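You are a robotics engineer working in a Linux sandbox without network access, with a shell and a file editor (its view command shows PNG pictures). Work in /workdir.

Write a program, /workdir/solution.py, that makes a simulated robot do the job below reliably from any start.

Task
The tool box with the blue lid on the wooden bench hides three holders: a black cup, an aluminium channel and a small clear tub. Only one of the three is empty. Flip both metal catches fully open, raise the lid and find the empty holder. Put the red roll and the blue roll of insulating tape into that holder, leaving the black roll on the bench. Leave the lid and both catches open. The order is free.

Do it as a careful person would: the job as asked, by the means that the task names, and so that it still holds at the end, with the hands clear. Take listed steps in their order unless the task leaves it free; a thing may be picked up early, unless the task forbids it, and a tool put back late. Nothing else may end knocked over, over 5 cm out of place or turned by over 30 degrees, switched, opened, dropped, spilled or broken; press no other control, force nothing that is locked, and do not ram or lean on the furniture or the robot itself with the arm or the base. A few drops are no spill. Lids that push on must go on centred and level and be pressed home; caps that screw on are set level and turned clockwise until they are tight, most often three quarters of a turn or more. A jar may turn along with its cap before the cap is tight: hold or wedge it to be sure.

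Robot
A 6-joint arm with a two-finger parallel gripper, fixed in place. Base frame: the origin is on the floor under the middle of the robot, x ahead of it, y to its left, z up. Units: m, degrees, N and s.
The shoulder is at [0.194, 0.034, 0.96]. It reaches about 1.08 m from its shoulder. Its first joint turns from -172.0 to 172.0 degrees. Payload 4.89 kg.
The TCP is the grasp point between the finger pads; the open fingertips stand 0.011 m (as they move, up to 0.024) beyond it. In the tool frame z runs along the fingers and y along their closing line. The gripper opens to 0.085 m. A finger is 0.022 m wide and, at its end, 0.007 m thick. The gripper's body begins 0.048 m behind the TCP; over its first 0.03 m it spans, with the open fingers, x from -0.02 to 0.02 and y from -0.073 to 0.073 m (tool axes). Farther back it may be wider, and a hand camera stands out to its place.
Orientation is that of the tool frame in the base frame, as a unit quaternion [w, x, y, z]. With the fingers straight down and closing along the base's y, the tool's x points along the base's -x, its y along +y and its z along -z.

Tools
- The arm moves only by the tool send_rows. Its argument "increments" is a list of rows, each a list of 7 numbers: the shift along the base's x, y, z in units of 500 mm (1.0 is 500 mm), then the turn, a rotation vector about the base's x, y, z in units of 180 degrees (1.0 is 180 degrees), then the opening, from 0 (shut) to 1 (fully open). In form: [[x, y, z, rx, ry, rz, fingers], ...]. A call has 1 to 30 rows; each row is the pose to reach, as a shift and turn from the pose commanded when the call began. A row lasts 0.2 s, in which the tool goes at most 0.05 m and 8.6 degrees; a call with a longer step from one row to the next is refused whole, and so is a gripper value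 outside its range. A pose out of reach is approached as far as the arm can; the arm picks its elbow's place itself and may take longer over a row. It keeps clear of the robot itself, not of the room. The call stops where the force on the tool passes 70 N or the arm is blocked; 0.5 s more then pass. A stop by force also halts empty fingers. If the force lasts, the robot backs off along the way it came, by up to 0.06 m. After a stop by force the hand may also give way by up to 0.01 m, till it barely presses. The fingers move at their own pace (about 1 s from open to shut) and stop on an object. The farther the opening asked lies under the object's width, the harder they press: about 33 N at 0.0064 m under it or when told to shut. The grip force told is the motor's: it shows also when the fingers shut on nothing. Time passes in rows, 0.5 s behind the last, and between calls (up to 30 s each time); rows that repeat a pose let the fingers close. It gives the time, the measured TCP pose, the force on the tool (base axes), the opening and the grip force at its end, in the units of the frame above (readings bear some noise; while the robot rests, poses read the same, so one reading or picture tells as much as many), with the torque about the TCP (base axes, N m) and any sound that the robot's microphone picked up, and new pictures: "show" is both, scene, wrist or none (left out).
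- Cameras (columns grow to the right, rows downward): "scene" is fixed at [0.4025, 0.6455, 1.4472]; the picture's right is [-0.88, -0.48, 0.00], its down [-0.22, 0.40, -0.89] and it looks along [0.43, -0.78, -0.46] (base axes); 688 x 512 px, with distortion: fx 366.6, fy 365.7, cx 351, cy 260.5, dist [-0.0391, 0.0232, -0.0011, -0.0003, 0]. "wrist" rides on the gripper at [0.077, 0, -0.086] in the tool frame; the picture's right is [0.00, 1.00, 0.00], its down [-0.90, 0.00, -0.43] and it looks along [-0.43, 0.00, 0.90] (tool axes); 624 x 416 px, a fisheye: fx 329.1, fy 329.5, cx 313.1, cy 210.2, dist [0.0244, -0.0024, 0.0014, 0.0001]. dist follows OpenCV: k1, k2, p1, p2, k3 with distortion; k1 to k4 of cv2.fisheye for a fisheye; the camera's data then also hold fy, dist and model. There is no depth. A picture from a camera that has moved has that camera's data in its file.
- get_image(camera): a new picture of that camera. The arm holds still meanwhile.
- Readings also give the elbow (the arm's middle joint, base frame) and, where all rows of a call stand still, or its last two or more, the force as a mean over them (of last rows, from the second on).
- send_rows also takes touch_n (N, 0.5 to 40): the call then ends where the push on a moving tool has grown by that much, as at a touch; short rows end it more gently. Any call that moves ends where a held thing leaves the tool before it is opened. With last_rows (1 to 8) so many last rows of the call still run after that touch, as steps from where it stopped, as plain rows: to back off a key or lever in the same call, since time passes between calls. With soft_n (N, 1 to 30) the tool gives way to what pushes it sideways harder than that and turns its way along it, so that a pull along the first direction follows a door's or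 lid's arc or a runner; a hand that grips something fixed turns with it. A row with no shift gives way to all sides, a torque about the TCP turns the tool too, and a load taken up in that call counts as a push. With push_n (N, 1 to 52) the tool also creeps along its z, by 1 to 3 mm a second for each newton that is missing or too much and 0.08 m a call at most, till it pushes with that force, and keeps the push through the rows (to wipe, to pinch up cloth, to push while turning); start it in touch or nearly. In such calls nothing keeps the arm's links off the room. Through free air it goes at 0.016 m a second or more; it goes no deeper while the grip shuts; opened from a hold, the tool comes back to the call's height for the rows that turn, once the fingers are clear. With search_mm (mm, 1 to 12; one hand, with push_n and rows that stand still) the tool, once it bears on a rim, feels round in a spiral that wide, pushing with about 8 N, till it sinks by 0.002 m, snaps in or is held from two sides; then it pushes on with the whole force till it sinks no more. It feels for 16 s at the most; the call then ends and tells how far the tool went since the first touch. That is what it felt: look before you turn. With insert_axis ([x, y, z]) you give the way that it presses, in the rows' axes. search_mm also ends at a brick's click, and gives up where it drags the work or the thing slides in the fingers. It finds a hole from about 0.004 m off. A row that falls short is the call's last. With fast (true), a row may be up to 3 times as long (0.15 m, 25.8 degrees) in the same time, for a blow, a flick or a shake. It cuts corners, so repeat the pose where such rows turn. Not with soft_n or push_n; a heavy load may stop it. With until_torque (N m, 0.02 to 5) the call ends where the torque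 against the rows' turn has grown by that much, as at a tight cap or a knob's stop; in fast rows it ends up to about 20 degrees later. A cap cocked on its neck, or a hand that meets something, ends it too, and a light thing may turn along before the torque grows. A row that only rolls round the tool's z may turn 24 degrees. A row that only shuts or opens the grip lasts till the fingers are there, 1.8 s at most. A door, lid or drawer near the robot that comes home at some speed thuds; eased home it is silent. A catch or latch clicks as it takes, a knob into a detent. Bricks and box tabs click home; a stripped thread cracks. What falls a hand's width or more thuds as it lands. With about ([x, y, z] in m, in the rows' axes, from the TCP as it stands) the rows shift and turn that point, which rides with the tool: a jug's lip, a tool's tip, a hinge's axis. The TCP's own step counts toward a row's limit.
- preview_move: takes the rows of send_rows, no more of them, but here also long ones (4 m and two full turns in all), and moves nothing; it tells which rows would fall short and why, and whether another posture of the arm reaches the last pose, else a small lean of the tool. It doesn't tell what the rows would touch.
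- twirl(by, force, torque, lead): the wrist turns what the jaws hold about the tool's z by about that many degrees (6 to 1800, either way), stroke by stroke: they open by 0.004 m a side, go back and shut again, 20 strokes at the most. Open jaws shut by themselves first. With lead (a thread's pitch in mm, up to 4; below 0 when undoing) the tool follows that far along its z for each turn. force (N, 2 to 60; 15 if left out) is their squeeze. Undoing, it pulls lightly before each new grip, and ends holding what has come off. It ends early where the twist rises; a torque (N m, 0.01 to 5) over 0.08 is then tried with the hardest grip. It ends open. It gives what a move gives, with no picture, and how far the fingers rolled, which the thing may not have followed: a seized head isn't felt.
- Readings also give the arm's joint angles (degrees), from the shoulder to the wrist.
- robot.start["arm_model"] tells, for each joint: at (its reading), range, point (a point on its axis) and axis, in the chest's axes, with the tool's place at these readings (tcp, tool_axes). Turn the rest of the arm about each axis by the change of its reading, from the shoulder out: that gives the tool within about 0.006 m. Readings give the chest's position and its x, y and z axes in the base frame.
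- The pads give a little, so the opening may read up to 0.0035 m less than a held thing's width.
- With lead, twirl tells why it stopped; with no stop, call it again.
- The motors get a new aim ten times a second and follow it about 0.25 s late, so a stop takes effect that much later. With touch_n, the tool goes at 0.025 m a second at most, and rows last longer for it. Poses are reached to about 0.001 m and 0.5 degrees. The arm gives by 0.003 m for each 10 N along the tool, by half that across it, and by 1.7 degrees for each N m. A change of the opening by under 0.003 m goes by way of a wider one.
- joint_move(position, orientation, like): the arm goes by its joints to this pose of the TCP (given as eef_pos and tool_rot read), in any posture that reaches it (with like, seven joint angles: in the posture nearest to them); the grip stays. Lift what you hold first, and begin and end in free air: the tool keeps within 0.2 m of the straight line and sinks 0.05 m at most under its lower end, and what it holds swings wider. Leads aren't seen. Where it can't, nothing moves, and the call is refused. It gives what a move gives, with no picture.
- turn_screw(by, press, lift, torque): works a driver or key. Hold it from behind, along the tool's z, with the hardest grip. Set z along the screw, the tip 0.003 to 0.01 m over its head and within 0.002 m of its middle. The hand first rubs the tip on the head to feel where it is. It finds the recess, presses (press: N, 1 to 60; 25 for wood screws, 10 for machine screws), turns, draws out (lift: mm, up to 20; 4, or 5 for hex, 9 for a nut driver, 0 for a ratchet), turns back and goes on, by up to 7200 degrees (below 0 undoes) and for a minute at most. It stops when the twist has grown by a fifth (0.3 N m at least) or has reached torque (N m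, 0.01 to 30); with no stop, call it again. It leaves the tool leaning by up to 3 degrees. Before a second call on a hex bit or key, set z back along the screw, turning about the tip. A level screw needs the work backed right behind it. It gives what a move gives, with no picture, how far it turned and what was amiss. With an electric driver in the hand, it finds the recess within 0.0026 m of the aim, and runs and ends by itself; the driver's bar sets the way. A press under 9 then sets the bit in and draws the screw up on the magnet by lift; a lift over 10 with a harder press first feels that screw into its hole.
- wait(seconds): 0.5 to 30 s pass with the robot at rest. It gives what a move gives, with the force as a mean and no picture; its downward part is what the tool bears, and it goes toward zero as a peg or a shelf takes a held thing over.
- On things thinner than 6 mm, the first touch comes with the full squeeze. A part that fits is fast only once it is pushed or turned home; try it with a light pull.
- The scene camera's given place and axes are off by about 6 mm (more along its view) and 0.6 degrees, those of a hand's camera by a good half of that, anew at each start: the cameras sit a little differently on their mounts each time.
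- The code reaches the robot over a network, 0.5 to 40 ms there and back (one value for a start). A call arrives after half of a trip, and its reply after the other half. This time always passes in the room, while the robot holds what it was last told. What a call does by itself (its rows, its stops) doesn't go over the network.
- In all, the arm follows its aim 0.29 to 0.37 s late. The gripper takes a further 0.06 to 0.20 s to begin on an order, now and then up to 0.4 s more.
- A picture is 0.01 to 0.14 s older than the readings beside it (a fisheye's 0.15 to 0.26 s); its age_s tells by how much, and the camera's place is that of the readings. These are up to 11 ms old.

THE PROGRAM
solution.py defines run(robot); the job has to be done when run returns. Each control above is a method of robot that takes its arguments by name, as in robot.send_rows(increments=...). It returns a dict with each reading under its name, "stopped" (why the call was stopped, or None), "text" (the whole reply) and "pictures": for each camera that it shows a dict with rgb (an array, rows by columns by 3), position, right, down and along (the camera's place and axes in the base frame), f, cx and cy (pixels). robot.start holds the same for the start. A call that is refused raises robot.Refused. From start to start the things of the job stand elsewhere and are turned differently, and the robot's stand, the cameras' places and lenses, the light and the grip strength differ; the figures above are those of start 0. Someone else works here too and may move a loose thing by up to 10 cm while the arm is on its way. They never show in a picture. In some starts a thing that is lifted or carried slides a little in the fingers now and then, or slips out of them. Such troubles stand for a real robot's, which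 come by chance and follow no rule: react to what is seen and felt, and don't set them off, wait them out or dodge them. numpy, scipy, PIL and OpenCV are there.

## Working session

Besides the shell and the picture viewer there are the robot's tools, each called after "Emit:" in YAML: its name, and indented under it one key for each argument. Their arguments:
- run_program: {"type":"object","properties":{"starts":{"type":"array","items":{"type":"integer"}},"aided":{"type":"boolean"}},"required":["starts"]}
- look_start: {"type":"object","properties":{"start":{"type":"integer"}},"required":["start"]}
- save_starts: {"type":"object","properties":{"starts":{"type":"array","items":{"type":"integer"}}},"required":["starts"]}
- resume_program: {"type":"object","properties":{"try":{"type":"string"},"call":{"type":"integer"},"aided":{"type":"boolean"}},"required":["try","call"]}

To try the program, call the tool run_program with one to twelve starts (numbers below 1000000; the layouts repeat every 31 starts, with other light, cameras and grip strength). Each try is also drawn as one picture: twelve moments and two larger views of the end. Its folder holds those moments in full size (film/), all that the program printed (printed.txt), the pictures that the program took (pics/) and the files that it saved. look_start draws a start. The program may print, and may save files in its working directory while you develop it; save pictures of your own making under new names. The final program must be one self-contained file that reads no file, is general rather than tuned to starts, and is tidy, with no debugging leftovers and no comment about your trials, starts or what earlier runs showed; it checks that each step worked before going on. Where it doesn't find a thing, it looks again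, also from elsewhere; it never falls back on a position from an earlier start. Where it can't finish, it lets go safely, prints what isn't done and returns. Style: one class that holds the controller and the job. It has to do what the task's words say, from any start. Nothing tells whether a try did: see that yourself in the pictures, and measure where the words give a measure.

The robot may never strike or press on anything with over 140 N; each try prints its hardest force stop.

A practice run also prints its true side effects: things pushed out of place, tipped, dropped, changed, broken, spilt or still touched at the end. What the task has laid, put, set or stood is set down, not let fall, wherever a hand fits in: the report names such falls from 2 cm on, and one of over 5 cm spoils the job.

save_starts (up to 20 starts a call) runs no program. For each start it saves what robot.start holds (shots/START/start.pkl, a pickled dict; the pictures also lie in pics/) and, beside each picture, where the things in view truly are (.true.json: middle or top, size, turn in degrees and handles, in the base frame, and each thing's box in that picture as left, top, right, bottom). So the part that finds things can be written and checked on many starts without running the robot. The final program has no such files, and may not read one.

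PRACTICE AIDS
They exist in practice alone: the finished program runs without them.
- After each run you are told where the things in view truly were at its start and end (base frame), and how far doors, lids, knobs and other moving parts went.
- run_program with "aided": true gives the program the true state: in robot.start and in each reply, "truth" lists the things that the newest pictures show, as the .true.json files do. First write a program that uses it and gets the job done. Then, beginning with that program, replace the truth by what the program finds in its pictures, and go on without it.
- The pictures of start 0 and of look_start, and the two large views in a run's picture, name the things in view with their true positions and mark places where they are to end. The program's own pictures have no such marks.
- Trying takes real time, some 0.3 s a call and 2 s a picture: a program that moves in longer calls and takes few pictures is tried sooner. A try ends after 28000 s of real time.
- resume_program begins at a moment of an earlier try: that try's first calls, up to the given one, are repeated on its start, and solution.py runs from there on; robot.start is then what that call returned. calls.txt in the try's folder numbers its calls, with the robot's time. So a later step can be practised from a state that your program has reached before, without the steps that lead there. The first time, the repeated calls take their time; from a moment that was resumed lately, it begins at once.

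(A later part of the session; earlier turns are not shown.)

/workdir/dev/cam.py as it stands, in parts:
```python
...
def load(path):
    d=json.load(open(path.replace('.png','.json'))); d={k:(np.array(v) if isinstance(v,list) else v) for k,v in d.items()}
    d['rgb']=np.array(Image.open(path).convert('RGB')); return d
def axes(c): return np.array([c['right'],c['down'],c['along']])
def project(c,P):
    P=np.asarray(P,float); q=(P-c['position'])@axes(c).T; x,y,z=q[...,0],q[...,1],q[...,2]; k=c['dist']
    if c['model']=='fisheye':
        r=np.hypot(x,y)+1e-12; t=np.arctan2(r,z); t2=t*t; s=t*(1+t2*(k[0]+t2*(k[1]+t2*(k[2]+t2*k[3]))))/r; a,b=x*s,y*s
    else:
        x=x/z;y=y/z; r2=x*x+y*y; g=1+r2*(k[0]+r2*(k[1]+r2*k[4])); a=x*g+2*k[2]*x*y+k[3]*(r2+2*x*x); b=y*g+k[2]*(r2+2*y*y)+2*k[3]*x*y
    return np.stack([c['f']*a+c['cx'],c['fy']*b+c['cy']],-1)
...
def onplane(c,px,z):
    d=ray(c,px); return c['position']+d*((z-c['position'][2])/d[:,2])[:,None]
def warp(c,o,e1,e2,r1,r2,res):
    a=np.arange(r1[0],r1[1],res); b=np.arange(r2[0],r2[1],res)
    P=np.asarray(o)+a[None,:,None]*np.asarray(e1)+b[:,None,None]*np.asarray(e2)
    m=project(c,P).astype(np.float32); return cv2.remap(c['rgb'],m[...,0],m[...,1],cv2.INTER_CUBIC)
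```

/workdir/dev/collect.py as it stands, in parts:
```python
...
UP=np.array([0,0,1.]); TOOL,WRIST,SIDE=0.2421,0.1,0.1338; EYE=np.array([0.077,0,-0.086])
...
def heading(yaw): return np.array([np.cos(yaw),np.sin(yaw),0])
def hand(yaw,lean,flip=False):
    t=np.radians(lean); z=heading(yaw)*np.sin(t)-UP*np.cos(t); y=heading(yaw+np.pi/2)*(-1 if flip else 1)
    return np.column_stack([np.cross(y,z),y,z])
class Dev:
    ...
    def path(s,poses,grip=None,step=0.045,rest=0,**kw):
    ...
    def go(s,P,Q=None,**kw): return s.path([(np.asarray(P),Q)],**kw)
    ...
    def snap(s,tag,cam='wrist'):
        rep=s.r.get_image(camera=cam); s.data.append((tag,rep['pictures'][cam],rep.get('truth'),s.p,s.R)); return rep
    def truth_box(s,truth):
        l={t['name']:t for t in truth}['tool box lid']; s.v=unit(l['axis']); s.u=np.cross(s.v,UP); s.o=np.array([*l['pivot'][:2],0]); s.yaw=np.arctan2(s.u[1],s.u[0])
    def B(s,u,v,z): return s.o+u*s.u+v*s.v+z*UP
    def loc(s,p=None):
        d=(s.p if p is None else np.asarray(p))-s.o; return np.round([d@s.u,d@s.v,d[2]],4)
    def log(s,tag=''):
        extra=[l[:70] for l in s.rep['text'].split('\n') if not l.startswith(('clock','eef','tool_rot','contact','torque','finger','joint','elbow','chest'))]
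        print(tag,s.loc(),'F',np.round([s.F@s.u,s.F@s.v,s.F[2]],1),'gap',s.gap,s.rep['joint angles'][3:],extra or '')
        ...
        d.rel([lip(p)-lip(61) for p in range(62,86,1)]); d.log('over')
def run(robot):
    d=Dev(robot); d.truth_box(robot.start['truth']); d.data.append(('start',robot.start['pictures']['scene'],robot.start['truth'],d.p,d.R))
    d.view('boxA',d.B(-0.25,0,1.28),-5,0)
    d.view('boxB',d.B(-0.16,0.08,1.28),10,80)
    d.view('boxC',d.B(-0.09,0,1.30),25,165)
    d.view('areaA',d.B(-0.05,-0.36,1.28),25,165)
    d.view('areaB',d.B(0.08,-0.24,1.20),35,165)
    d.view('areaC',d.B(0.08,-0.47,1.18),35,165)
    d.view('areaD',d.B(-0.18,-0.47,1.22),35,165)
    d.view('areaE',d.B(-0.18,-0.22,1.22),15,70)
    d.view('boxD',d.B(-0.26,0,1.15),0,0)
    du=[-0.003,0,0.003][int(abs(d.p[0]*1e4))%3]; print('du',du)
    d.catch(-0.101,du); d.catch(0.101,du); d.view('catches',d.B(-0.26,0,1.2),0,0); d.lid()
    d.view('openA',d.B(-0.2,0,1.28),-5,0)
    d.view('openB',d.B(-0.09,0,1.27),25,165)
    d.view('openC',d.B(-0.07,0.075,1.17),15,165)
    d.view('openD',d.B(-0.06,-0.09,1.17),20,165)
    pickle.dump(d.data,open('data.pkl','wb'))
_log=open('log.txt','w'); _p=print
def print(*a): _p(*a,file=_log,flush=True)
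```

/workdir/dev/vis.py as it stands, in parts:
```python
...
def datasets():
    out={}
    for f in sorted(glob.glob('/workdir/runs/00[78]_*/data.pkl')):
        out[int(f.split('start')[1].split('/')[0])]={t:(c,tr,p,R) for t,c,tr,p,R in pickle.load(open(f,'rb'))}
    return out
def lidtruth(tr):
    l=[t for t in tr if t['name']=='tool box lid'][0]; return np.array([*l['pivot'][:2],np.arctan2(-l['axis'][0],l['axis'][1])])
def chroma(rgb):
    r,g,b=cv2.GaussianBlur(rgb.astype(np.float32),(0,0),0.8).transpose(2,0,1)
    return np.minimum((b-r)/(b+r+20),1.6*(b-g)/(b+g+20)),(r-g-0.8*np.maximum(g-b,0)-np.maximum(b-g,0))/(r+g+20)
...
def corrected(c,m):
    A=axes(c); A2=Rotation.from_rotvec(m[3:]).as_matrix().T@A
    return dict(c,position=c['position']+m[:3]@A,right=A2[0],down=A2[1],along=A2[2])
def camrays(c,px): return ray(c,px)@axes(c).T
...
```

View /workdir/v/m.png

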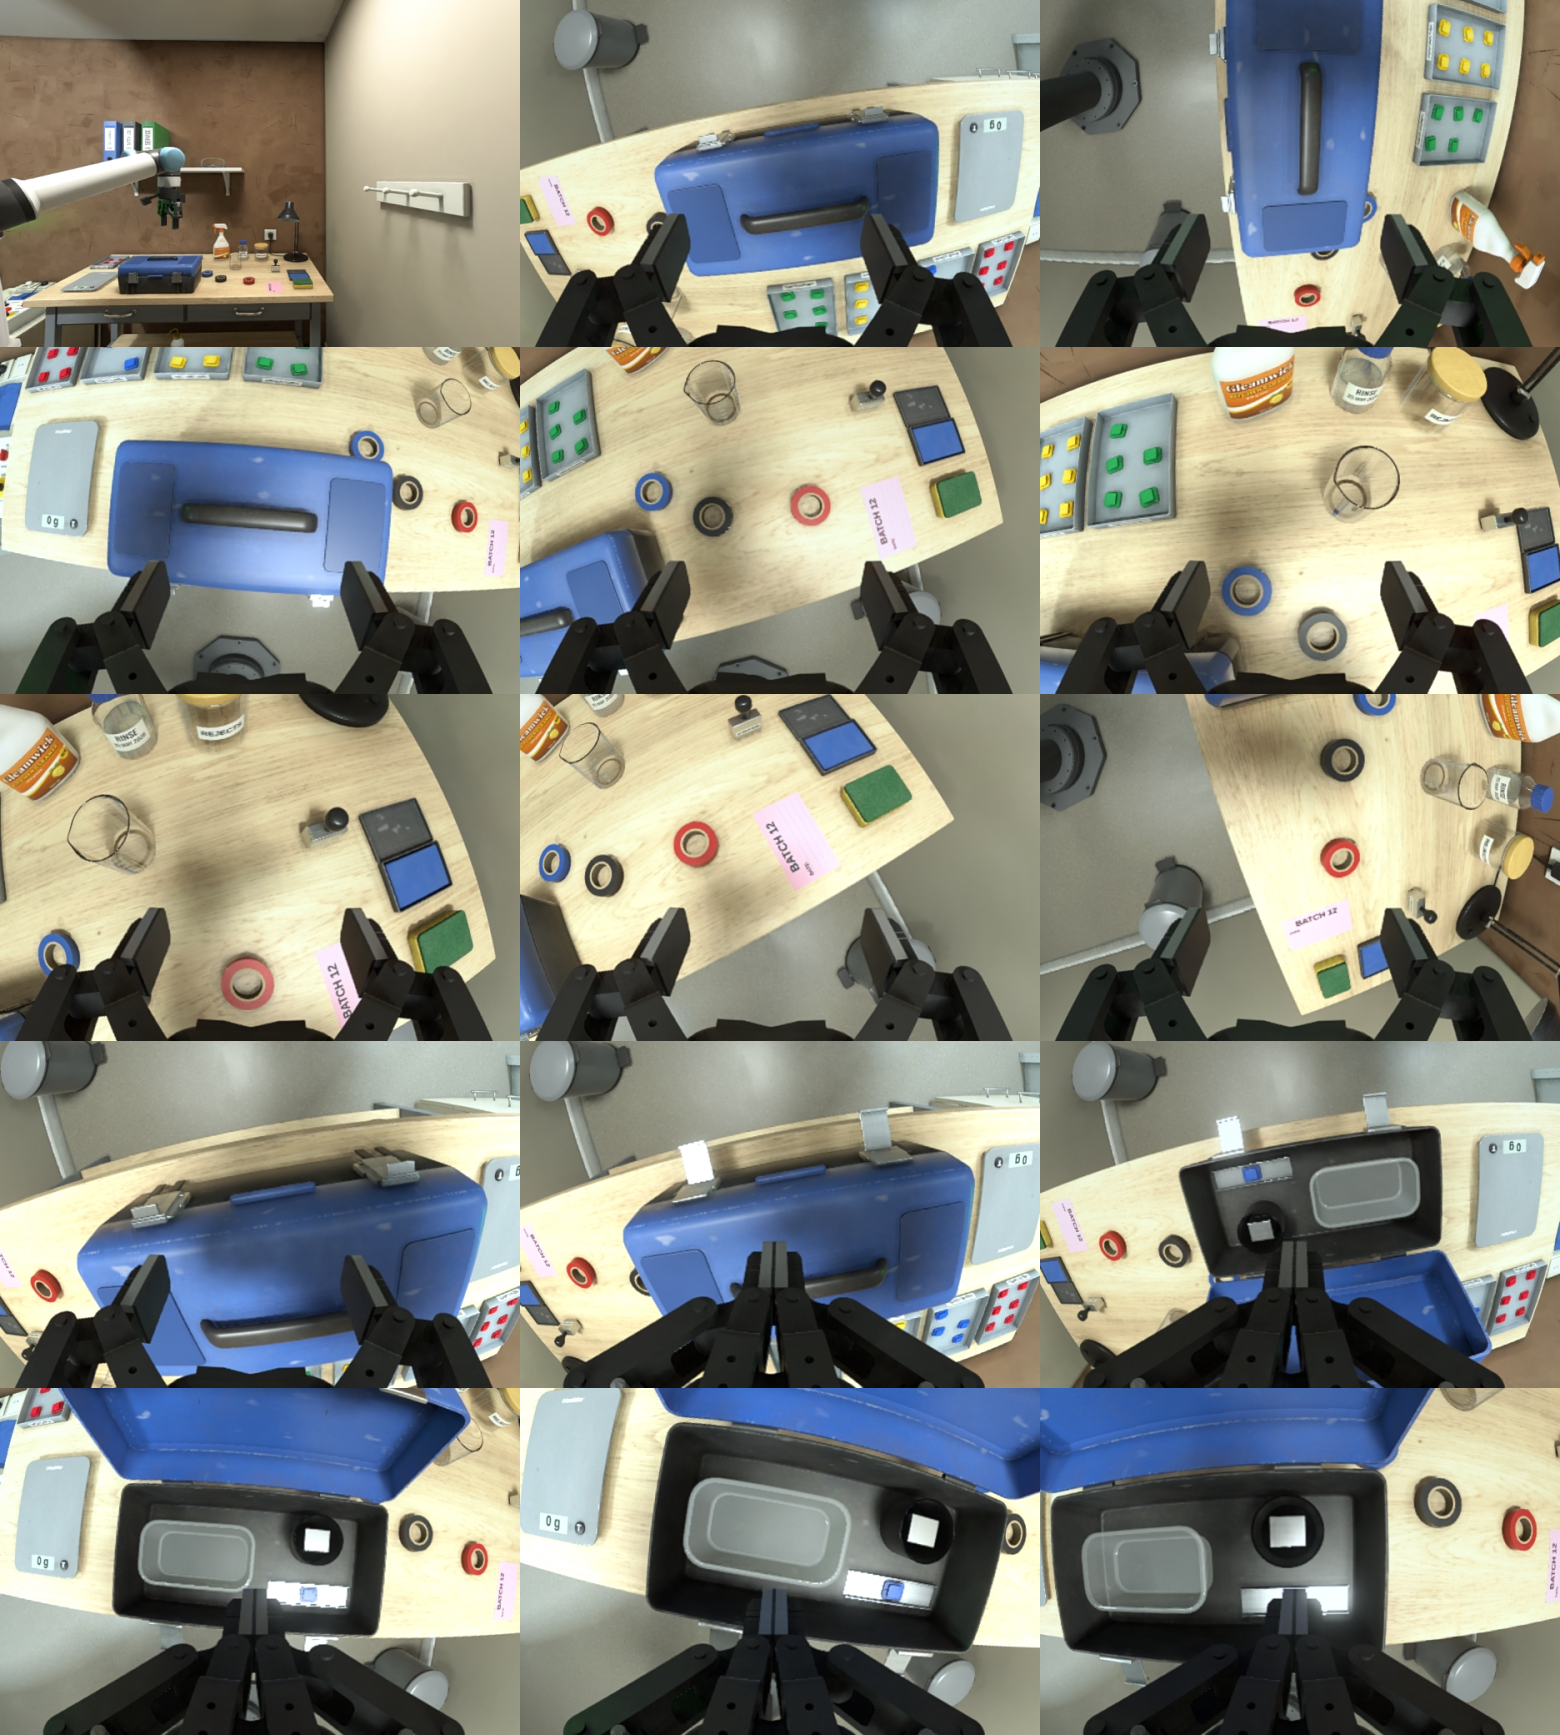

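```bash
cd /workdir; cat > /tmp/a.py <<'E'
import sys; sys.path.insert(0,'dev')
from vis import *
D=datasets()
for s in D:
    P=lidtruth(D[s]['start'][1]); u=np.array([np.cos(P[2]),np.sin(P[2])]); v=np.array([-u[1],u[0]])
    seen={}
    for t,(c,tr,p,R) in D[s].items():
        for x in tr or []:
            if 'tape' in x['name']:
                d=np.array(x['centre'][:2])-P[:2]; seen.setdefault((round(d@u,2),round(d@v,2),round(np.hypot(x['centre'][0]-.06,x['centre'][1]),2)),[]).append(t)
    b=np.array([.06,0])-P[:2]
    print(s,np.round([b@u,b@v],2),{tuple(map(float,k)):len(v) for k,v in seen.items()})
print(D[3]['openC'][1])
E
python /tmp/a.py; tail -4 runs/008_start3/calls.txt | cut -c1-200; cat tab.py
```

```text
10 [-0.87 -0.02] {(0.05, -0.19, 0.93): 15, (-0.05, -0.43, 0.91): 15, (-0.02, -0.28, 0.89): 12}
9 [-0.7  -0.33] {(-0.16, -0.27, 0.55): 15, (0.12, -0.44, 0.83): 15, (-0.02, -0.28, 0.68): 11}
11 [-0.87 -0.02] {(-0.15, -0.41, 0.81): 15, (0.06, -0.47, 1.03): 15, (-0.02, -0.28, 0.89): 12}
13 [-0.87  0.03] {(-0.17, -0.36, 0.8): 15, (0.06, -0.37, 1.01): 15, (-0.02, -0.28, 0.9): 10}
2 [-0.75 -0.28] {(0.07, -0.3, 0.82): 15, (0.05, -0.47, 0.83): 15, (-0.02, -0.28, 0.73): 11}
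20 [-0.82 -0.02] {(-0.16, -0.27, 0.7): 15, (0.1, -0.45, 1.01): 15, (-0.02, -0.28, 0.84): 12}
22 [-0.7  -0.33] {(0.06, -0.25, 0.77): 15, (0.13, -0.45, 0.84): 15, (-0.02, -0.28, 0.68): 10}
24 [-0.82  0.03] {(0.07, -0.24, 0.93): 15, (-0.17, -0.33, 0.74): 15, (-0.02, -0.28, 0.85): 13}
26 [-0.7  -0.33] {(-0.12, -0.37, 0.58): 15, (0.11, -0.47, 0.82): 15, (-0.02, -0.28, 0.68): 10}
29 [-0.82 -0.02] {(-0.17, -0.24, 0.69): 15, (-0.08, -0.41, 0.83): 15, (-0.02, -0.28, 0.84): 12}
3 [-0.82  0.03] {(-0.04, -0.46, 0.92): 15, (0.01, -0.36, 0.92): 15, (-0.02, -0.28, 0.85): 13}
31 [-0.8   0.07] {(-0.18, -0.48, 0.83): 15, (0.09, -0.44, 1.03): 15, (-0.02, -0.28, 0.85): 11}
[{'name': 'left tool box catch', 'centre': [0.44, 0.484, 0.913], 'handles': [[0.428, 0.471, 0.903]], 'moves': 'turns', 'axis': [0.71, -0.71, 0.0], 'pivot': [0.459, 0.502, 0.923], 'now': 100.0, 'shut_open': [0.0, 100.0]}, {'name': 'right tool box catch', 'centre': [0.583, 0.341, 0.913], 'handles': [[0.571, 0.329, 0.903]], 'moves': 'turns', 'axis': [0.71, -0.71, 0.0], 'pivot': [0.602, 0.36, 0.923], 'now': 100.0, 'shut_open': [0.0, 100.0]}, {'name': 'tool box lid', 'centre': [0.704, 0.606, 1.024], 'handles': [[0.697, 0.598, 1.12]], 'moves': 'turns', 'axis': [-0.71, 0.71, 0.0], 'pivot': [0.659, 0.561, 0.944], 'now': 105.0, 'shut_open': [0.0, 105.0]}, {'name': 'insulating tape', 'centre': [0.954, 0.205, 0.859], 'size': [0.062, 0.062, 0.019], 'yaw': -18.0, 'tilt': 0, 'foot_top_z': [0.85, 0.869]}, {'name': 'spare parts box', 'centre': [0.542, 0.549, 0.884], 'size': [0.162, 0.09, 0.061], 'yaw': -45.0, 'tilt': 0, 'foot_top_z': [0.854, 0.915]}, {'name': 'insulating tape', 'centre': [0.925, 0.312, 0.859], 'size': [0.062, 0.062, 0.019], 'yaw': 158.0, 'tilt': 0, 'foot_top_z': [0.85, 0.869]}, {'name': 'tool box', 'centre': [0.595, 0.496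, 0.896], 'size': [0.36, 0.178, 0.093], 'yaw': -45.0, 'tilt': 0, 'foot_top_z': [0.85, 0.943]}, {'name': 'fifty millimetre setting block', 'centre': [0.683, 0.457, 0.883], 'size': [0.035, 0.03, 0.05], 'yaw': -45.0, 'tilt': 0, 'foot_top_z': [0.858, 0.908]}, {'name': 'sorting cup', 'centre': [0.683, 0.457, 0.886], 'size': [0.07, 0.068, 0.064], 'yaw': -45.0, 'tilt': 0, 'foot_top_z': [0.854, 0.918]}, {'name': 'blue plastic cap', 'centre': [0.63, 0.397, 0.861], 'size': [0.03, 0.024, 0.01], 'yaw': -45.0, 'tilt': 0, 'foot_top_z': [0.856, 0.865]}, {'name': 'aluminium channel', 'centre': [0.63, 0.397, 0.86], 'size': [0.128, 0.034, 0.012], 'yaw': -45.0, 'tilt': 0, 'foot_top_z': [0.854, 0.865]}, {'name': 'bench scale tare button', 'centre': [0.338, 0.699, 0.869], 'handles': [[0.338, 0.699, 0.871]], 'moves': 'slides', 'axis': [0.0, 0.0, -1.0], 'now': -0.0, 'shut_open': [0.0, 0.002]}, {'name': 'left side bench drawer', 'centre': [0.529, 0.677, 0.728], 'handles': [[0.4, 0.547, 0.748]], 'moves': 'slides', 'axis': [-0.71, -0.71, 0.0], 'now': 0.0, 'shut_open': [0.0, 0.415]}, {'name': 'bench scale', 'centre': [0.36, 0.799, 0.859], 'size': [0.17, 0.22, 0.018], 'yaw': -45.0, 'tilt': 0, 'foot_top_z': [0.85, 0.868]}, {'name': 'insulating tape', 'centre': [0.841, 0.347, 0.859], 'size': [0.062, 0.062, 0.019], 'yaw': -45.0, 'tilt': 0, 'foot_top_z': [0.85, 0.869]}, {'name': 'yellow cap tray', 'centre': [0.742, 0.828, 0.863], 'size': [0.14, 0.19, 0.026], 'yaw': -45.0, 'tilt': 0, 'foot_top_z': [0.85, 0.876]}]
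42 91.5 s send_rows
43 91.5 s get_image
44 93.4 s send_rows
45 93.4 s get_image
import json,pickle,numpy as np
for s in range(40):
    d=pickle.load(open(f'shots/{s}/start.pkl','rb'))
    T={}
    tapes=[]
    for c in ['scene','wrist']:
        for t in json.load(open(f'shots/{s}/pics/000_{c}.true.json'))['things']:
            if 'tape' in t['name']:
                if (t['centre'],t['size']) not in tapes: tapes.append((t['centre'],t['size']))
            else: T[t['name']]=t
    l=T.get('tool box lid')
    ax=l['axis']
    print(s,'eef',d['eef_pos'],d['tool_rot'],'lid',l['centre'],'piv',l['pivot'],'yaw %.1f'%np.degrees(np.arctan2(-ax[0],ax[1])),l['shut_open'],'h',l['handles'])
    print('    ',[(k[:5],v['pivot'],v['handles'],v['now']) for k,v in T.items() if 'catch' in k],[k for k in T if 'catch' not in k and 'lid' not in k])
    print('    ',tapes,'scenecam',d['pictures']['scene']['position'],d['pictures']['scene']['f'],d['pictures']['wrist']['f'],d['chest position'])
```

```bash
cd /workdir; python - <<'E'
s=open('dev/collect.py').read()
i=s.index('def run(robot):'); j=s.index("_log=open")
new='''def run(robot):
    d=Dev(robot); tr=robot.start['truth']; d.truth_box(tr); d.grip=0
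    rolls=[np.array(t['centre']) for t in tr if 'tape' in t['name']]
    rolls=[np.array([0.954,0.205,0.859]),np.array([0.925,0.312,0.859])]
    tub=np.array([0.542,0.549,0.854])
    for c,side in zip(rolls,(1,-1)):
        yaw=np.arctan2(c[1],c[0]-0.06); R=hand(yaw,8,True); left=heading(yaw+np.pi/2)
        def tcp(x,z,R): return np.array([x[0],x[1],z])-0.024*R[:,2]
        x=c-side*0.022*left
        d.go(tcp(x,1.05,R),R,grip=0.034/0.085)
        d.go(tcp(x,0.93,R),rest=2); d.snap('hover%d'%side)
        d.go(tcp(x,0.88,R)); d.go(tcp(x,0.84,R),touch_n=3,step=0.004); d.log('down')
        z0=d.p[2]
        d.go(d.p+0.004*UP); d.go(d.p,grip=0); d.go(d.p,rest=2); d.log('shut'); d.snap('shut%d'%side)
        d.go(d.p+0.04*UP,rest=2); d.log('lift'); r=d.snap('lift%d'%side)
        print([ (t['centre'],t['tilt']) for t in r['truth'] if 'tape' in t['name']])
        Q=hand(d.yaw,8,True)
        y=tub+side*(0.036-0.022)*d.v
        d.path([(tcp(d.B(-0.091,-0.27,0),0.975,Q),Q),(tcp(y,0.975,Q),Q)],rest=2); d.log('over'); d.snap('over%d'%side)
        d.go(tcp(y,0.89,Q)); d.log('in'); d.go(tcp(y,0.84,Q),touch_n=3,step=0.004); d.log('set'); print(d.p[2]-z0)
        d.go(d.p,grip=(d.gap+0.006)/0.085,rest=2); d.log('open'); d.snap('open%d'%side)
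        d.go(d.p-0.13*Q[:,2],rest=2); r=d.snap('out%d'%side)
        print([ (t['name'],d.loc(t['centre']),t['tilt']) for t in r['truth'] if 'tape' in t['name'] or 'spare' in t['name']])
        d.go(tcp(d.B(-0.091,-0.27,0),1.05,Q))
    pickle.dump(d.data,open('data.pkl','wb'))
'''
open('solution.py','w').write(s[:i]+new+s[j:])
E
```

```text
(no output)
```

Emit:
resume_program:
  try: "008_start3"
  call: 45
  aided: true

```text
start 3: the program ran to its end; ended at 145 s after 40 calls; force stops 0; side effects: none; picture: runs/009_start3/film.png
truly, at the start (base frame, m): left tool box catch middle [0.454, 0.498, 0.951], turned to 0.0 degrees (shut 0.0, open 100.0); right tool box catch middle [0.597, 0.355, 0.951], turned to 0.0 degrees (shut 0.0, open 100.0); tool box lid middle [0.592, 0.493, 0.986], turned to -0.0 degrees (shut 0.0, open 105.0); insulating tape middle [0.954, 0.205, 0.859], turned -18.0 degrees; insulating tape middle [0.925, 0.312, 0.859], turned 158.0 degrees
truly, at the end (base frame, m): left tool box catch middle [0.44, 0.484, 0.913], turned to 100.0 degrees (shut 0.0, open 100.0); right tool box catch middle [0.583, 0.342, 0.913], turned to 100.0 degrees (shut 0.0, open 100.0); tool box lid middle [0.704, 0.606, 1.024], turned to 105.0 degrees (shut 0.0, open 105.0); insulating tape middle [0.512, 0.578, 0.867], turned 12.0 degrees; spare parts box middle [0.54, 0.552, 0.884], turned -45.0 degrees; insulating tape middle [0.565, 0.526, 0.867], turned 180.0 degrees; insulating tape middle [0.841, 0.347, 0.859], turned -45.0 degrees; fifty millimetre setting block middle [0.683, 0.458, 0.883], turned -45.0 degrees; sorting cup middle [0.683, 0.458, 0.886], turned -45.0 degrees; blue plastic cap middle [0.631,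 0.398, 0.861], turned -45.0 degrees; aluminium channel middle [0.63, 0.397, 0.86], turned -45.0 degrees; lab beaker middle [1.007, 0.428, 0.897], turned -45.0 degrees; tool box middle [0.595, 0.497, 0.896], turned -45.0 degrees; batch card middle [0.976, 0.085, 0.85], turned 45.0 degrees; right side bench drawer middle [0.959, 0.247, 0.728], slid to 0.0 (shut 0.0, open 0.415); date stamp middle [1.131, 0.213, 0.891], turned -45.0 degrees
truly, parts that move: left tool box catch turns from 0 (shut) to 100 (open) degrees: 0 at the start, 0 to 100 on the way, 100 at the end; right tool box catch turns from 0 (shut) to 100 (open) degrees: 0 at the start, 0 to 100 on the way, 100 at the end; tool box lid turns from 0 (shut) to 105 (open) degrees: -0 at the start, -0 to 105 on the way, 105 at the end; spray cleaner trigger turns from 0 (shut) to 20 (open) degrees: -0 at the start, -0 to -0 on the way, -0 at the end; right side bench drawer slides from 0 (shut) to 415 (open) mm: 0 at the start, 0 to 0 on the way, 0 at the end; bench scale tare button slides from 0 (shut) to 2 (open) mm: -0 at the start, -0 to -0 on the way, -0 at the end; left side bench drawer slides from 0 (shut) to 415 (open) mm: 0 at the start, 0 to 0 on the way, 0 at the end
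```

```bash
cd /workdir; cat runs/009_start3/log.txt | cut -c1-330; python - <<'E'
import pickle,numpy as np,cv2
from PIL import Image
d=pickle.load(open('runs/009_start3/data.pkl','rb'))
ims=[cv2.resize(x[1]['rgb'],(520,347),interpolation=cv2.INTER_AREA) for x in d]
Image.fromarray(np.vstack([np.hstack(ims[i:i+3]) for i in range(0,12,3)])).save('v/m.png')
E
```

```text
down [-0.057  -0.4772  0.8746] F [-0.1 -0.3  0.1] gap 0.0341 [34.5, 106.4, 87.9, 168.4] ['stopped in row 11: the force on the tool changed by as much as was ask']
shut [-0.0573 -0.4779  0.8795] F [-0.4 -0.9 -0.1] gap 0.0174 [33.8, 105.7, 87.9, 168.3] ['mean force: [0.09, -0.27, 0.07]']
lift [-0.0567 -0.4779  0.9193] F [-0.4 -0.9 -0.6] gap 0.0174 [29.4, 100.6, 87.9, 168.4] ['mean force: [-0.18, -0.03, 0.02]']
[([0.954, 0.205, 0.9], 1), ([0.925, 0.312, 0.859], 0), ([0.841, 0.347, 0.859], 0)]
over [-0.0942  0.0865  0.9979] F [-0.1  0.6  0.8] gap 0.0174 [77.2, 114.2, 88.9, 173.5] ['mean force: [-0.31, 0.25, -0.14]']
in [-0.0953  0.0895  0.9137] F [-0.4 -0.7 -0.5] gap 0.0174 [83.9, 125.1, 88.9, 173.8] 
set [-0.0941  0.0899  0.8876] F [ 1.2  0.5 -0.2] gap 0.0174 [85.2, 128.2, 88.9, 173.8] ['stopped in row 9: the force on the tool changed by as much as was aske']
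0.0129999999999999
open [-0.0941  0.0899  0.8877] F [-0.1  0.2  0.2] gap 0.0236 [85.2, 128.1, 88.9, 173.8] ['mean force: [-0.07, -0.08, 0.24]']
[('insulating tape', array([-0.0919,  0.1117,  0.867 ]), 0), ('spare parts box', array([-0.0912,  0.0742,  0.884 ]), 0), ('insulating tape', array([ 0.012 , -0.3642,  0.859 ]), 0), ('insulating tape', array([-0.0226, -0.28  ,  0.859 ]), 0)]
down [ 0.0188 -0.3432  0.8745] F [ 0.8  0.6 -0.1] gap 0.034 [31.5, 104.0, 88.1, 166.6] ['stopped in row 9: the force on the tool changed by as much as was aske']
shut [ 0.0197 -0.343   0.8785] F [-0.5 -0.6 -0.4] gap 0.0164 [30.8, 103.4, 88.1, 166.6] ['mean force: [-0.24, 0.12, 0.1]']
lift [ 0.0193 -0.3434  0.9189] F [ 0.   0.4 -0.4] gap 0.0164 [26.3, 98.2, 88.1, 166.6] ['mean force: [-0.6, 0.13, 0.23]']
[([0.515, 0.575, 0.867], 0), ([0.927, 0.313, 0.9], 0), ([0.841, 0.347, 0.859], 0)]
over [-0.096   0.0593  0.9977] F [ 0.3 -0.6 -0.4] gap 0.0164 [77.7, 114.1, 88.8, 171.8] ['mean force: [0.01, 0.75, -0.04]']
in [-0.096   0.0629  0.9153] F [-0.  -0.4 -0.1] gap 0.0164 [84.1, 124.7, 88.9, 172.1] 
set [-0.0933  0.06    0.8867] F [ 0.5 -0.1  0.1] gap 0.0164 [85.2, 128.0, 88.8, 171.9] ['stopped in row 9: the force on the tool changed by as much as was aske']
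0.012199999999999989
open [-0.0933  0.06    0.8867] F [ 0.2  0.2 -0.3] gap 0.0228 [85.2, 128.0, 88.9, 171.9] ['mean force: [-0.03, 0.07, -0.01]']
[('insulating tape', array([-0.0919,  0.116 ,  0.867 ]), 0), ('spare parts box', array([-0.0905,  0.0778,  0.884 ]), 0), ('insulating tape', array([-0.0912,  0.0417,  0.867 ]), 0), ('insulating tape', array([-0.0226, -0.28  ,  0.859 ]), 0)]
```

View /workdir/v/m.png

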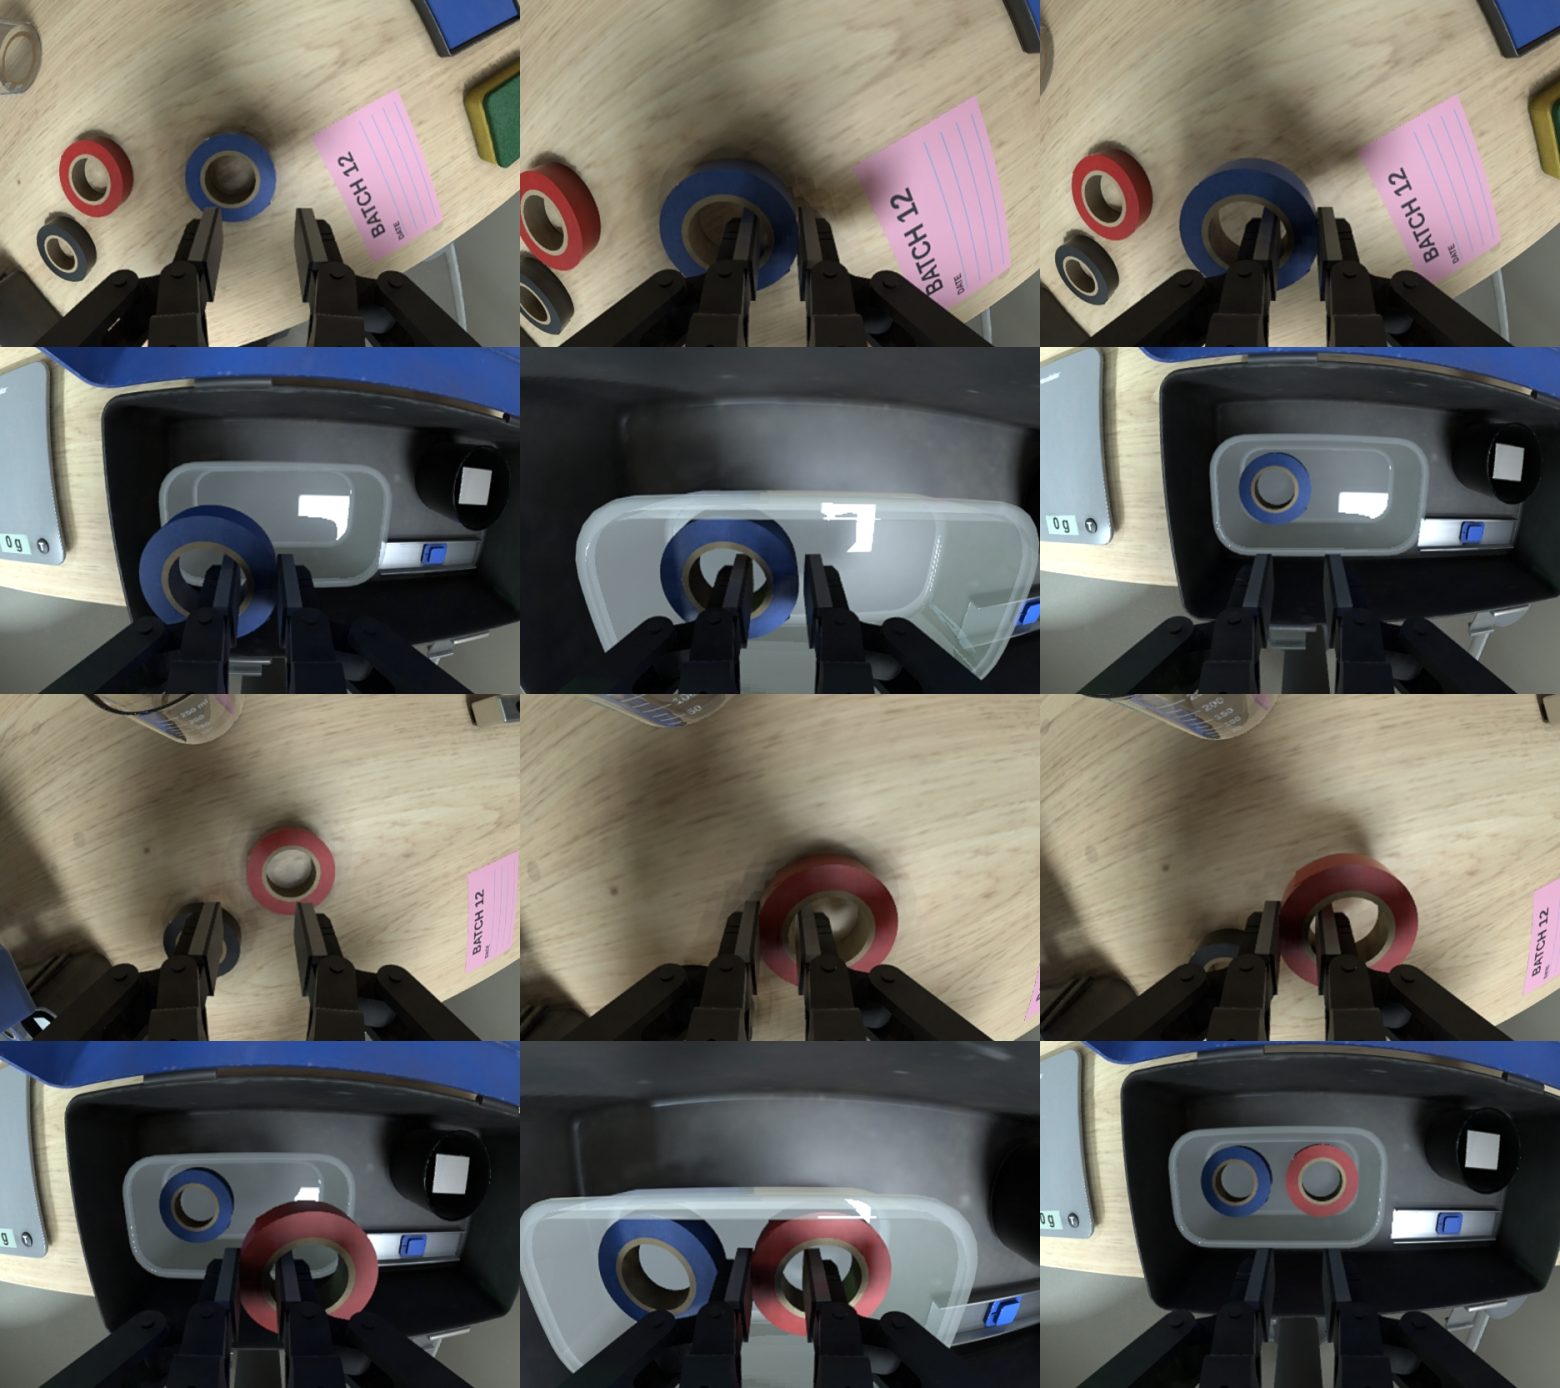

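```bash
cd /workdir
cat > dev/cal.py <<'E'
import sys,time,itertools; sys.path.insert(0,'/workdir/dev')
from vis import *
sift=cv2.SIFT_create(1500,contrastThreshold=0.015,enable_precise_upscale=True); bf=cv2.BFMatcher()
def feats(c):
    g=cv2.cvtColor(c['rgb'],cv2.COLOR_RGB2GRAY); k,d=sift.detectAndCompute(g,None); return camrays(c,np.array([p.pt for p in k])),d
def epi(pairs,m):
    out=[]
    for c1,d1,c2,d2 in pairs:
        c1=corrected(c1,m);c2=corrected(c2,m); a=d1@axes(c1); b=d2@axes(c2); t=c2['position']-c1['position']
        n1=np.cross(t,a); n2=np.cross(t,b); out.append(329*(n1*b).sum(1)/np.sqrt((n1*n1).sum(1)+(n2*n2).sum(1)))
    return np.concatenate(out)
def points(pairs,m):
    out=[]
    for c1,d1,c2,d2 in pairs:
        c1=corrected(c1,m);c2=corrected(c2,m); a=d1@axes(c1); b=d2@axes(c2); t=c2['position']-c1['position']
        n=np.cross(a,b); nn=(n*n).sum(1); s=(np.cross(t,b)*n).sum(1)/nn
        out.append(np.c_[c1['position']+a*s[:,None],np.sqrt(nn)])
    return np.concatenate(out)
def mkpairs(cs):
    F=[(c,*feats(c)) for c in cs]; pairs=[]
    for (c1,r1,d1),(c2,r2,d2) in itertools.combinations(F,2):
        ms=[(a.queryIdx,a.trainIdx) for a,b in bf.knnMatch(d1,d2,k=2) if a.distance<0.7*b.distance]
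        if not ms: continue
        i,j=np.array(ms).T; ok=(np.abs(epi([(c1,r1[i],c2,r2[j])],np.zeros(6)))<10)&(np.linalg.norm(r1[i]-r2[j],axis=1)>0.02)
        pairs.append((c1,r1[i[ok]],c2,r2[j[ok]]))
    return pairs
def calib(pairs):
    m=np.zeros(6)
    for sc in (3,0.5):
        r=least_squares(lambda m:np.r_[epi(pairs,m),m*100],m,loss='cauchy',f_scale=sc,x_scale=0.01); m=r.x
    return m,r.fun[:-6]
if __name__=='__main__':
    D=datasets(); out={}
    for s in D:
        t0=time.time()
        pairs=mkpairs([D[s][t][0] for t in ['boxA','boxB','boxC','areaA','areaB','areaC','areaD','areaE','boxD']]); m,e=calib(pairs)
        X=points(pairs,m); X=X[(abs(e)<1)&(X[:,3]>0.15)]; z=X[:,2]; h=z[np.argmax((abs(z[:,None]-z)<0.002).sum(1))]; ok=abs(z-h)<0.004
        A=np.c_[X[ok,:2]-X[ok,:2].mean(0),np.ones(ok.sum())]; co=np.linalg.lstsq(A,z[ok],rcond=None)[0]
        print(s,(m*[1e3,1e3,1e3,57.3,57.3,57.3]).round(2),len(e),np.median(abs(e)).round(2),'h',np.median(z[ok]).round(4),ok.sum(),len(z),co[:2],z[ok].std().round(4),round(time.time()-t0,1))
        out[s]=(m,np.median(z[ok]),pairs)
    pickle.dump(out,open('/workdir/dev/mount2.pkl','wb'))
E
python dev/cal.py
```

```text
10 [ 3.25  1.36 -7.51 -0.24  0.14  0.02] 921 0.22 h 0.8511 475 669 [ 0.0004 -0.0013] 0.0015 3.4
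9 [ 0.89 -1.34 -0.14 -0.3  -0.01 -0.03] 836 0.21 h 0.8498 456 635 [0.0012 0.0006] 0.0015 2.9
11 [ 1.73 -2.35  5.67  0.09  0.07  0.28] 1187 0.25 h 0.8472 632 915 [-0.     -0.0021] 0.0016 2.8
13 [ 1.64  2.84 -1.35  0.07 -0.26 -0.39] 1008 0.22 h 0.8485 491 764 [0.0011 0.0003] 0.0014 2.4
2 [-2.37  2.12  6.69 -0.15 -0.3  -0.  ] 992 0.21 h 0.8503 541 738 [-0.0001 -0.0003] 0.0015 3.7
20 [-2.23 -2.5   7.36 -0.39 -0.07  0.54] 727 0.28 h 0.8454 380 552 [0.0012 0.0011] 0.0017 3.1
22 [-1.75  3.37  7.43  0.    0.42  0.05] 662 0.3 h 0.8497 247 442 [-0.0036 -0.0005] 0.0019 2.8
24 [ 0.46  2.72  4.88 -0.38 -0.26  0.12] 1031 0.18 h 0.8498 597 806 [ 0.0001 -0.0005] 0.0014 2.8
26 [ 0.86  2.1  -3.25 -0.03  0.02  0.02] 818 0.24 h 0.8527 380 619 [ 0.001  -0.0004] 0.0016 2.4
29 [ 1.53 -0.49  7.96 -0.27 -0.12  0.01] 839 0.23 h 0.8494 428 649 [ 0.     -0.0013] 0.0015 2.1
3 [ 1.52  0.08  8.23  0.24  0.04 -0.1 ] 1079 0.24 h 0.8473 631 837 [0.0006 0.0007] 0.0016 2.9
31 [-0.88 -2.15 -0.67  0.24 -0.11  0.52] 1070 0.2 h 0.8511 599 817 [ 0.0014 -0.0005] 0.0014 2.8
```

```bash
cd /workdir; cat > dev/roll.py <<'E'
import sys,time; sys.path.insert(0,'/workdir/dev')
from vis import *
def sample(c,img,P):
    m=project(c,P).astype(np.float32); return cv2.remap(img,m[...,0],m[...,1],cv2.INTER_LINEAR,borderValue=np.nan)
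def circle(r,n=24):
    t=np.arange(n)*2*np.pi/n; return r*np.c_[np.cos(t),np.sin(t),np.zeros(n)]
def find(c,tint,z):
    mask=tint>0.10
    cs,h=cv2.findContours(mask.astype(np.uint8),cv2.RETR_CCOMP,cv2.CHAIN_APPROX_NONE); out=[]
    for k,hh in zip(cs,h[0]):
        if hh[3]<0 or len(k)<25: continue
        P=onplane(c,k[:,0].astype(float),z)[:,:2]
        sol=np.linalg.lstsq(np.c_[2*P,np.ones(len(P))],(P*P).sum(1),rcond=None)[0]; r=np.linalg.norm(P-sol[:2],axis=1)
        out.append((sol[:2],r.mean(),r.std()))
    return out
if __name__=='__main__':
    D=datasets(); M=pickle.load(open('dev/mount2.pkl','rb'))
    for s in D:
        m,h,_=M[s]; T=[np.array(t['centre'][:2]) for t in D[s]['start'][1] if 'tape' in t['name']]
        for tag in ['boxC','areaA','areaB','areaC','areaD','areaE']:
            c=corrected(D[s][tag][0],m); line=''
            for name,tint in zip('BR',chroma(c['rgb'])):
                for x,r,sd in find(c,tint,h+0.019):
                    e=min((x-t for t in T),key=np.linalg.norm)
                    if 0.012<r<0.03: line+=' %s e%s r%.1f sd%.1f |'%(name,(e*1e3).round(1),r*1e3,sd*1e3)
            print(s,tag,line)
E
python dev/roll.py
```

```text
10 boxC  B e[ 1.1 -0.3] r21.5 sd0.5 | R e[ 1.2 -0.2] r20.5 sd0.7 |
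10 areaA  B e[ 1.5 -0. ] r21.0 sd0.4 | R e[1.3 0. ] r20.9 sd0.3 |
10 areaB  B e[ 1.3 -0.1] r21.3 sd0.3 |
10 areaC  R e[ 1.2 -0.2] r20.9 sd0.3 |
10 areaD  B e[ 1.5 -0.1] r21.2 sd0.6 | R e[ 1.4 -0.1] r20.6 sd0.3 |
10 areaE  R e[ 1.2 -0.2] r20.5 sd0.4 |
9 boxC  R e[0.4 2.2] r19.6 sd0.6 |
9 areaA  B e[0.4 1. ] r21.9 sd0.3 | R e[0.4 1.1] r20.2 sd0.4 |
9 areaB  R e[0.3 0.9] r20.2 sd0.3 |
9 areaC  R e[0.1 0.9] r20.3 sd0.3 |
9 areaD  R e[0.1 1.1] r20.1 sd0.4 |
9 areaE  B e[0.9 1. ] r21.5 sd0.3 | R e[0.1 1.4] r19.7 sd0.5 |
11 boxC  B e[ 0.6 -0.8] r22.0 sd0.7 | R e[ 0.7 -0.5] r19.7 sd0.8 |
11 areaA  B e[ 0.7 -0.9] r22.1 sd0.3 | R e[ 0.7 -1.1] r20.3 sd0.4 |
11 areaB  R e[ 0.6 -0.2] r20.4 sd0.3 |
11 areaC  R e[ 0.8 -1. ] r20.4 sd0.3 |
11 areaD  B e[ 0.5 -0.8] r21.7 sd0.3 | R e[ 137.6 -109.8] r17.5 sd9.8 | R e[140.8 -68.2] r21.1 sd11.3 | R e[148.2 -72.5] r18.4 sd10.2 | R e[145.5 -91.3] r26.5 sd14.7 | R e[ 0.6 -0.6] r20.3 sd0.4 |
11 areaE  B e[ 0.9 -1.1] r21.6 sd0.4 | R e[ 1.2 -1.1] r20.1 sd0.6 |
13 boxC  B e[0.9 1.7] r21.1 sd0.5 | R e[1.3 1.9] r20.1 sd0.6 |
13 areaA  B e[0.7 1.6] r21.3 sd0.4 | R e[1.2 1.9] r20.4 sd0.4 |
13 areaB 
13 areaC 
13 areaD  R e[1.3 2. ] r20.4 sd0.4 |
13 areaE  B e[0.8 1.6] r21.0 sd0.3 | R e[1.6 1.6] r20.3 sd0.4 |
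2 boxC  B e[-0.4 -1.3] r21.2 sd0.6 | R e[-0.3 -1.1] r20.4 sd0.8 |
2 areaA  B e[-0.4 -1. ] r21.1 sd0.4 | R e[-0.4 -1.1] r20.6 sd0.4 |
2 areaB  B e[-0.2 -1.4] r21.0 sd0.3 |
2 areaC  R e[-0.5 -1. ] r20.7 sd0.3 |
2 areaD  B e[-0.5 -1. ] r21.0 sd0.4 | R e[-0.4 -1.2] r20.5 sd0.4 |
2 areaE  B e[ 0.  -1.2] r21.0 sd0.4 | R e[-0.6 -1.2] r20.4 sd0.6 |
20 boxC  B e[ 1.4 -0.6] r21.1 sd0.5 | R e[1.2 0.7] r19.6 sd0.6 |
20 areaA  B e[ 2.  -0.8] r21.4 sd0.3 | R e[ 2.3 -0.1] r20.1 sd0.4 |
20 areaB  R e[ 2.3 -0.3] r20.3 sd0.4 |
20 areaC  R e[ 1.9 -0.6] r20.5 sd0.3 |
20 areaD  R e[2.1 0.1] r20.1 sd0.4 |
20 areaE  B e[ 2.4 -0.8] r21.2 sd0.3 | R e[ 2.3 -0.3] r19.7 sd0.5 |
22 boxC  B e[-1.3  0.2] r21.1 sd0.5 | R e[-0.7 -0.3] r19.8 sd0.6 |
22 areaA  B e[-0.7 -1.2] r21.2 sd0.3 | R e[-2.2 -1.2] r20.2 sd0.4 |
22 areaB  B e[-1.1 -0.3] r21.2 sd0.3 | R e[-0.9 -0.2] r20.3 sd0.4 |
22 areaC  B e[-1.  -0.6] r20.9 sd0.3 | R e[-0.9 -0.2] r20.4 sd0.3 |
22 areaD  B e[-2.  -1.1] r21.1 sd0.5 | R e[-2.3 -0.3] r20.0 sd0.4 |
22 areaE  B e[-1.3 -0.5] r21.0 sd0.4 | R e[-1.7 -0.2] r19.8 sd0.6 |
24 boxC  B e[-0.9  1.1] r21.5 sd0.5 | R e[-1.   1.1] r20.4 sd0.5 | R e[ 168.  -124.9] r17.3 sd5.8 |
24 areaA  B e[-0.6  1.1] r21.4 sd0.4 | R e[-0.9  1. ] r20.6 sd0.4 | R e[ 175.4 -105.8] r17.4 sd8.2 | R e[ 195.6 -110.5] r29.1 sd15.8 | R e[ 206.5 -121.2] r28.4 sd15.5 | R e[ 214.5 -128.9] r28.4 sd15.4 | R e[ 220.3 -135.4] r27.7 sd15.3 |
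24 areaB  B e[-0.7  1. ] r21.4 sd0.3 | R e[227.4 -92.7] r17.7 sd7.1 |
24 areaC 
24 areaD  B e[-0.7  1.3] r21.6 sd0.5 | R e[ 205.1 -128.6] r28.5 sd15.7 | R e[ 210.9 -134.7] r28.2 sd15.7 | R e[ 217.3 -140.6] r28.6 sd15.9 |
24 areaE  R e[ 194.7 -118.6] r27.7 sd14.7 | R e[-0.5  0.8] r20.6 sd0.3 |
26 boxC  R e[  51.1 -178.8] r14.0 sd5.9 | R e[-1.9  0.9] r20.1 sd0.8 |
26 areaA  B e[-1.2  1. ] r22.1 sd0.3 | R e[ -17.2 -203.6] r12.5 sd6.2 | R e[  17.7 -191. ] r15.0 sd7.4 | R e[  19.3 -213.8] r14.6 sd7.5 | R e[-1.6  0.5] r20.4 sd0.4 |
26 areaB  R e[-1.8 -0.9] r20.6 sd0.4 |
26 areaC  R e[-1.9  0.6] r20.5 sd0.3 |
26 areaD  B e[-1.5  0.6] r21.5 sd0.3 | R e[   1.5 -179.2] r28.2 sd14.3 | R e[   1.4 -198.4] r27.3 sd15.2 | R e[   1.1 -206. ] r28.0 sd15.6 | R e[   0.9 -220.9] r28.9 sd15.5 | R e[-2.1  0.4] r20.4 sd0.5 |
26 areaE  B e[-1.6  1.1] r21.5 sd0.3 | R e[ -14.7 -187.3] r14.2 sd5.0 | R e[-2.4  0.9] r20.1 sd0.6 |
29 boxC  R e[-0.1  0.9] r20.2 sd0.7 |
29 areaA  B e[0.4 1.2] r21.6 sd0.4 | R e[-0.3  1. ] r20.6 sd0.3 |
29 areaB 
29 areaC 
29 areaD  R e[-0.4  1. ] r20.3 sd0.3 | R e[  63.5 -111. ] r23.9 sd10.3 |
29 areaE  B e[0.9 1.1] r21.4 sd0.3 | R e[-0.3  0.8] r20.3 sd0.4 |
3 boxC  B e[-0.5  0.8] r20.9 sd0.7 | R e[0.1 1.4] r20.3 sd0.5 |
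3 areaA  B e[-0.6  1.2] r20.9 sd0.4 | R e[0.  1.9] r20.5 sd0.3 |
3 areaB 
3 areaC  B e[-0.7  1.1] r21.0 sd0.3 | R e[-0.1  2. ] r20.7 sd0.3 |
3 areaD  B e[-0.9  1. ] r20.7 sd0.3 | R e[-0.1  1.7] r20.4 sd0.3 |
3 areaE  B e[-0.4  0.7] r20.7 sd0.4 | R e[0.5 1.4] r20.4 sd0.4 |
31 boxC  B e[-0.9 -0.3] r21.8 sd0.8 | R e[ 21.6 -77. ] r12.5 sd3.9 | R e[ 42.2 -68.9] r19.5 sd5.3 | R e[108.1 -73.9] r15.8 sd5.1 | R e[-0.8 -0.6] r19.9 sd0.6 |
31 areaA  R e[ 57.2 -53.1] r18.9 sd8.0 | R e[  69.2 -108.6] r28.6 sd15.5 | R e[-0.9 -0.4] r20.3 sd0.4 |
31 areaB  R e[-1.2 -0.5] r20.3 sd0.4 |
31 areaC  R e[ 75.5 -56. ] r23.3 sd11.1 | R e[-1.  -0.5] r20.4 sd0.3 |
31 areaD  B e[-1.2 -0.1] r21.5 sd0.3 | R e[ 61.8 -90.4] r28.9 sd15.9 | R e[  61.8 -102.2] r28.9 sd15.9 | R e[  61.8 -108.9] r29.0 sd16.1 | R e[-1.1 -0.4] r20.2 sd0.4 |
31 areaE  B e[-1. -0.] r21.3 sd0.4 | R e[-0.9 -0.8] r20.0 sd0.5 |
```

```bash
cd /workdir; cat > /tmp/a.py <<'E'
import sys; sys.path.insert(0,'dev')
from vis import *
D=datasets(); M=pickle.load(open('dev/mount2.pkl','rb'))
rows=[]
for s in (31,13,22):
    m,h,_=M[s]; P=lidtruth(D[s]['start'][1]); u=np.array([np.cos(P[2]),np.sin(P[2]),0]); v=np.array([-u[1],u[0],0]); row=[]
    for t in ['boxA','boxB','boxC']:
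        c=corrected(D[s][t][0],m); im=warp(c,[P[0],P[1],0.99+h-0.85],-v,-u,(-0.21,0.21),(-0.04,0.23),0.0007).copy()
        for uu in (0,-0.089,-0.178): cv2.line(im,(0,int((-uu+0.04)/0.0007)),(600,int((-uu+0.04)/0.0007)),(255,255,0),1)
        for vv in (-0.172,0,0.172): cv2.line(im,(int((vv+0.21)/0.0007),0),(int((vv+0.21)/0.0007),400),(255,255,0),1)
        row.append(im)
    rows.append(np.hstack(row))
Image.fromarray(np.vstack(rows)).save('v/m.png')
E
python /tmp/a.py
```

```text
(no output)
```

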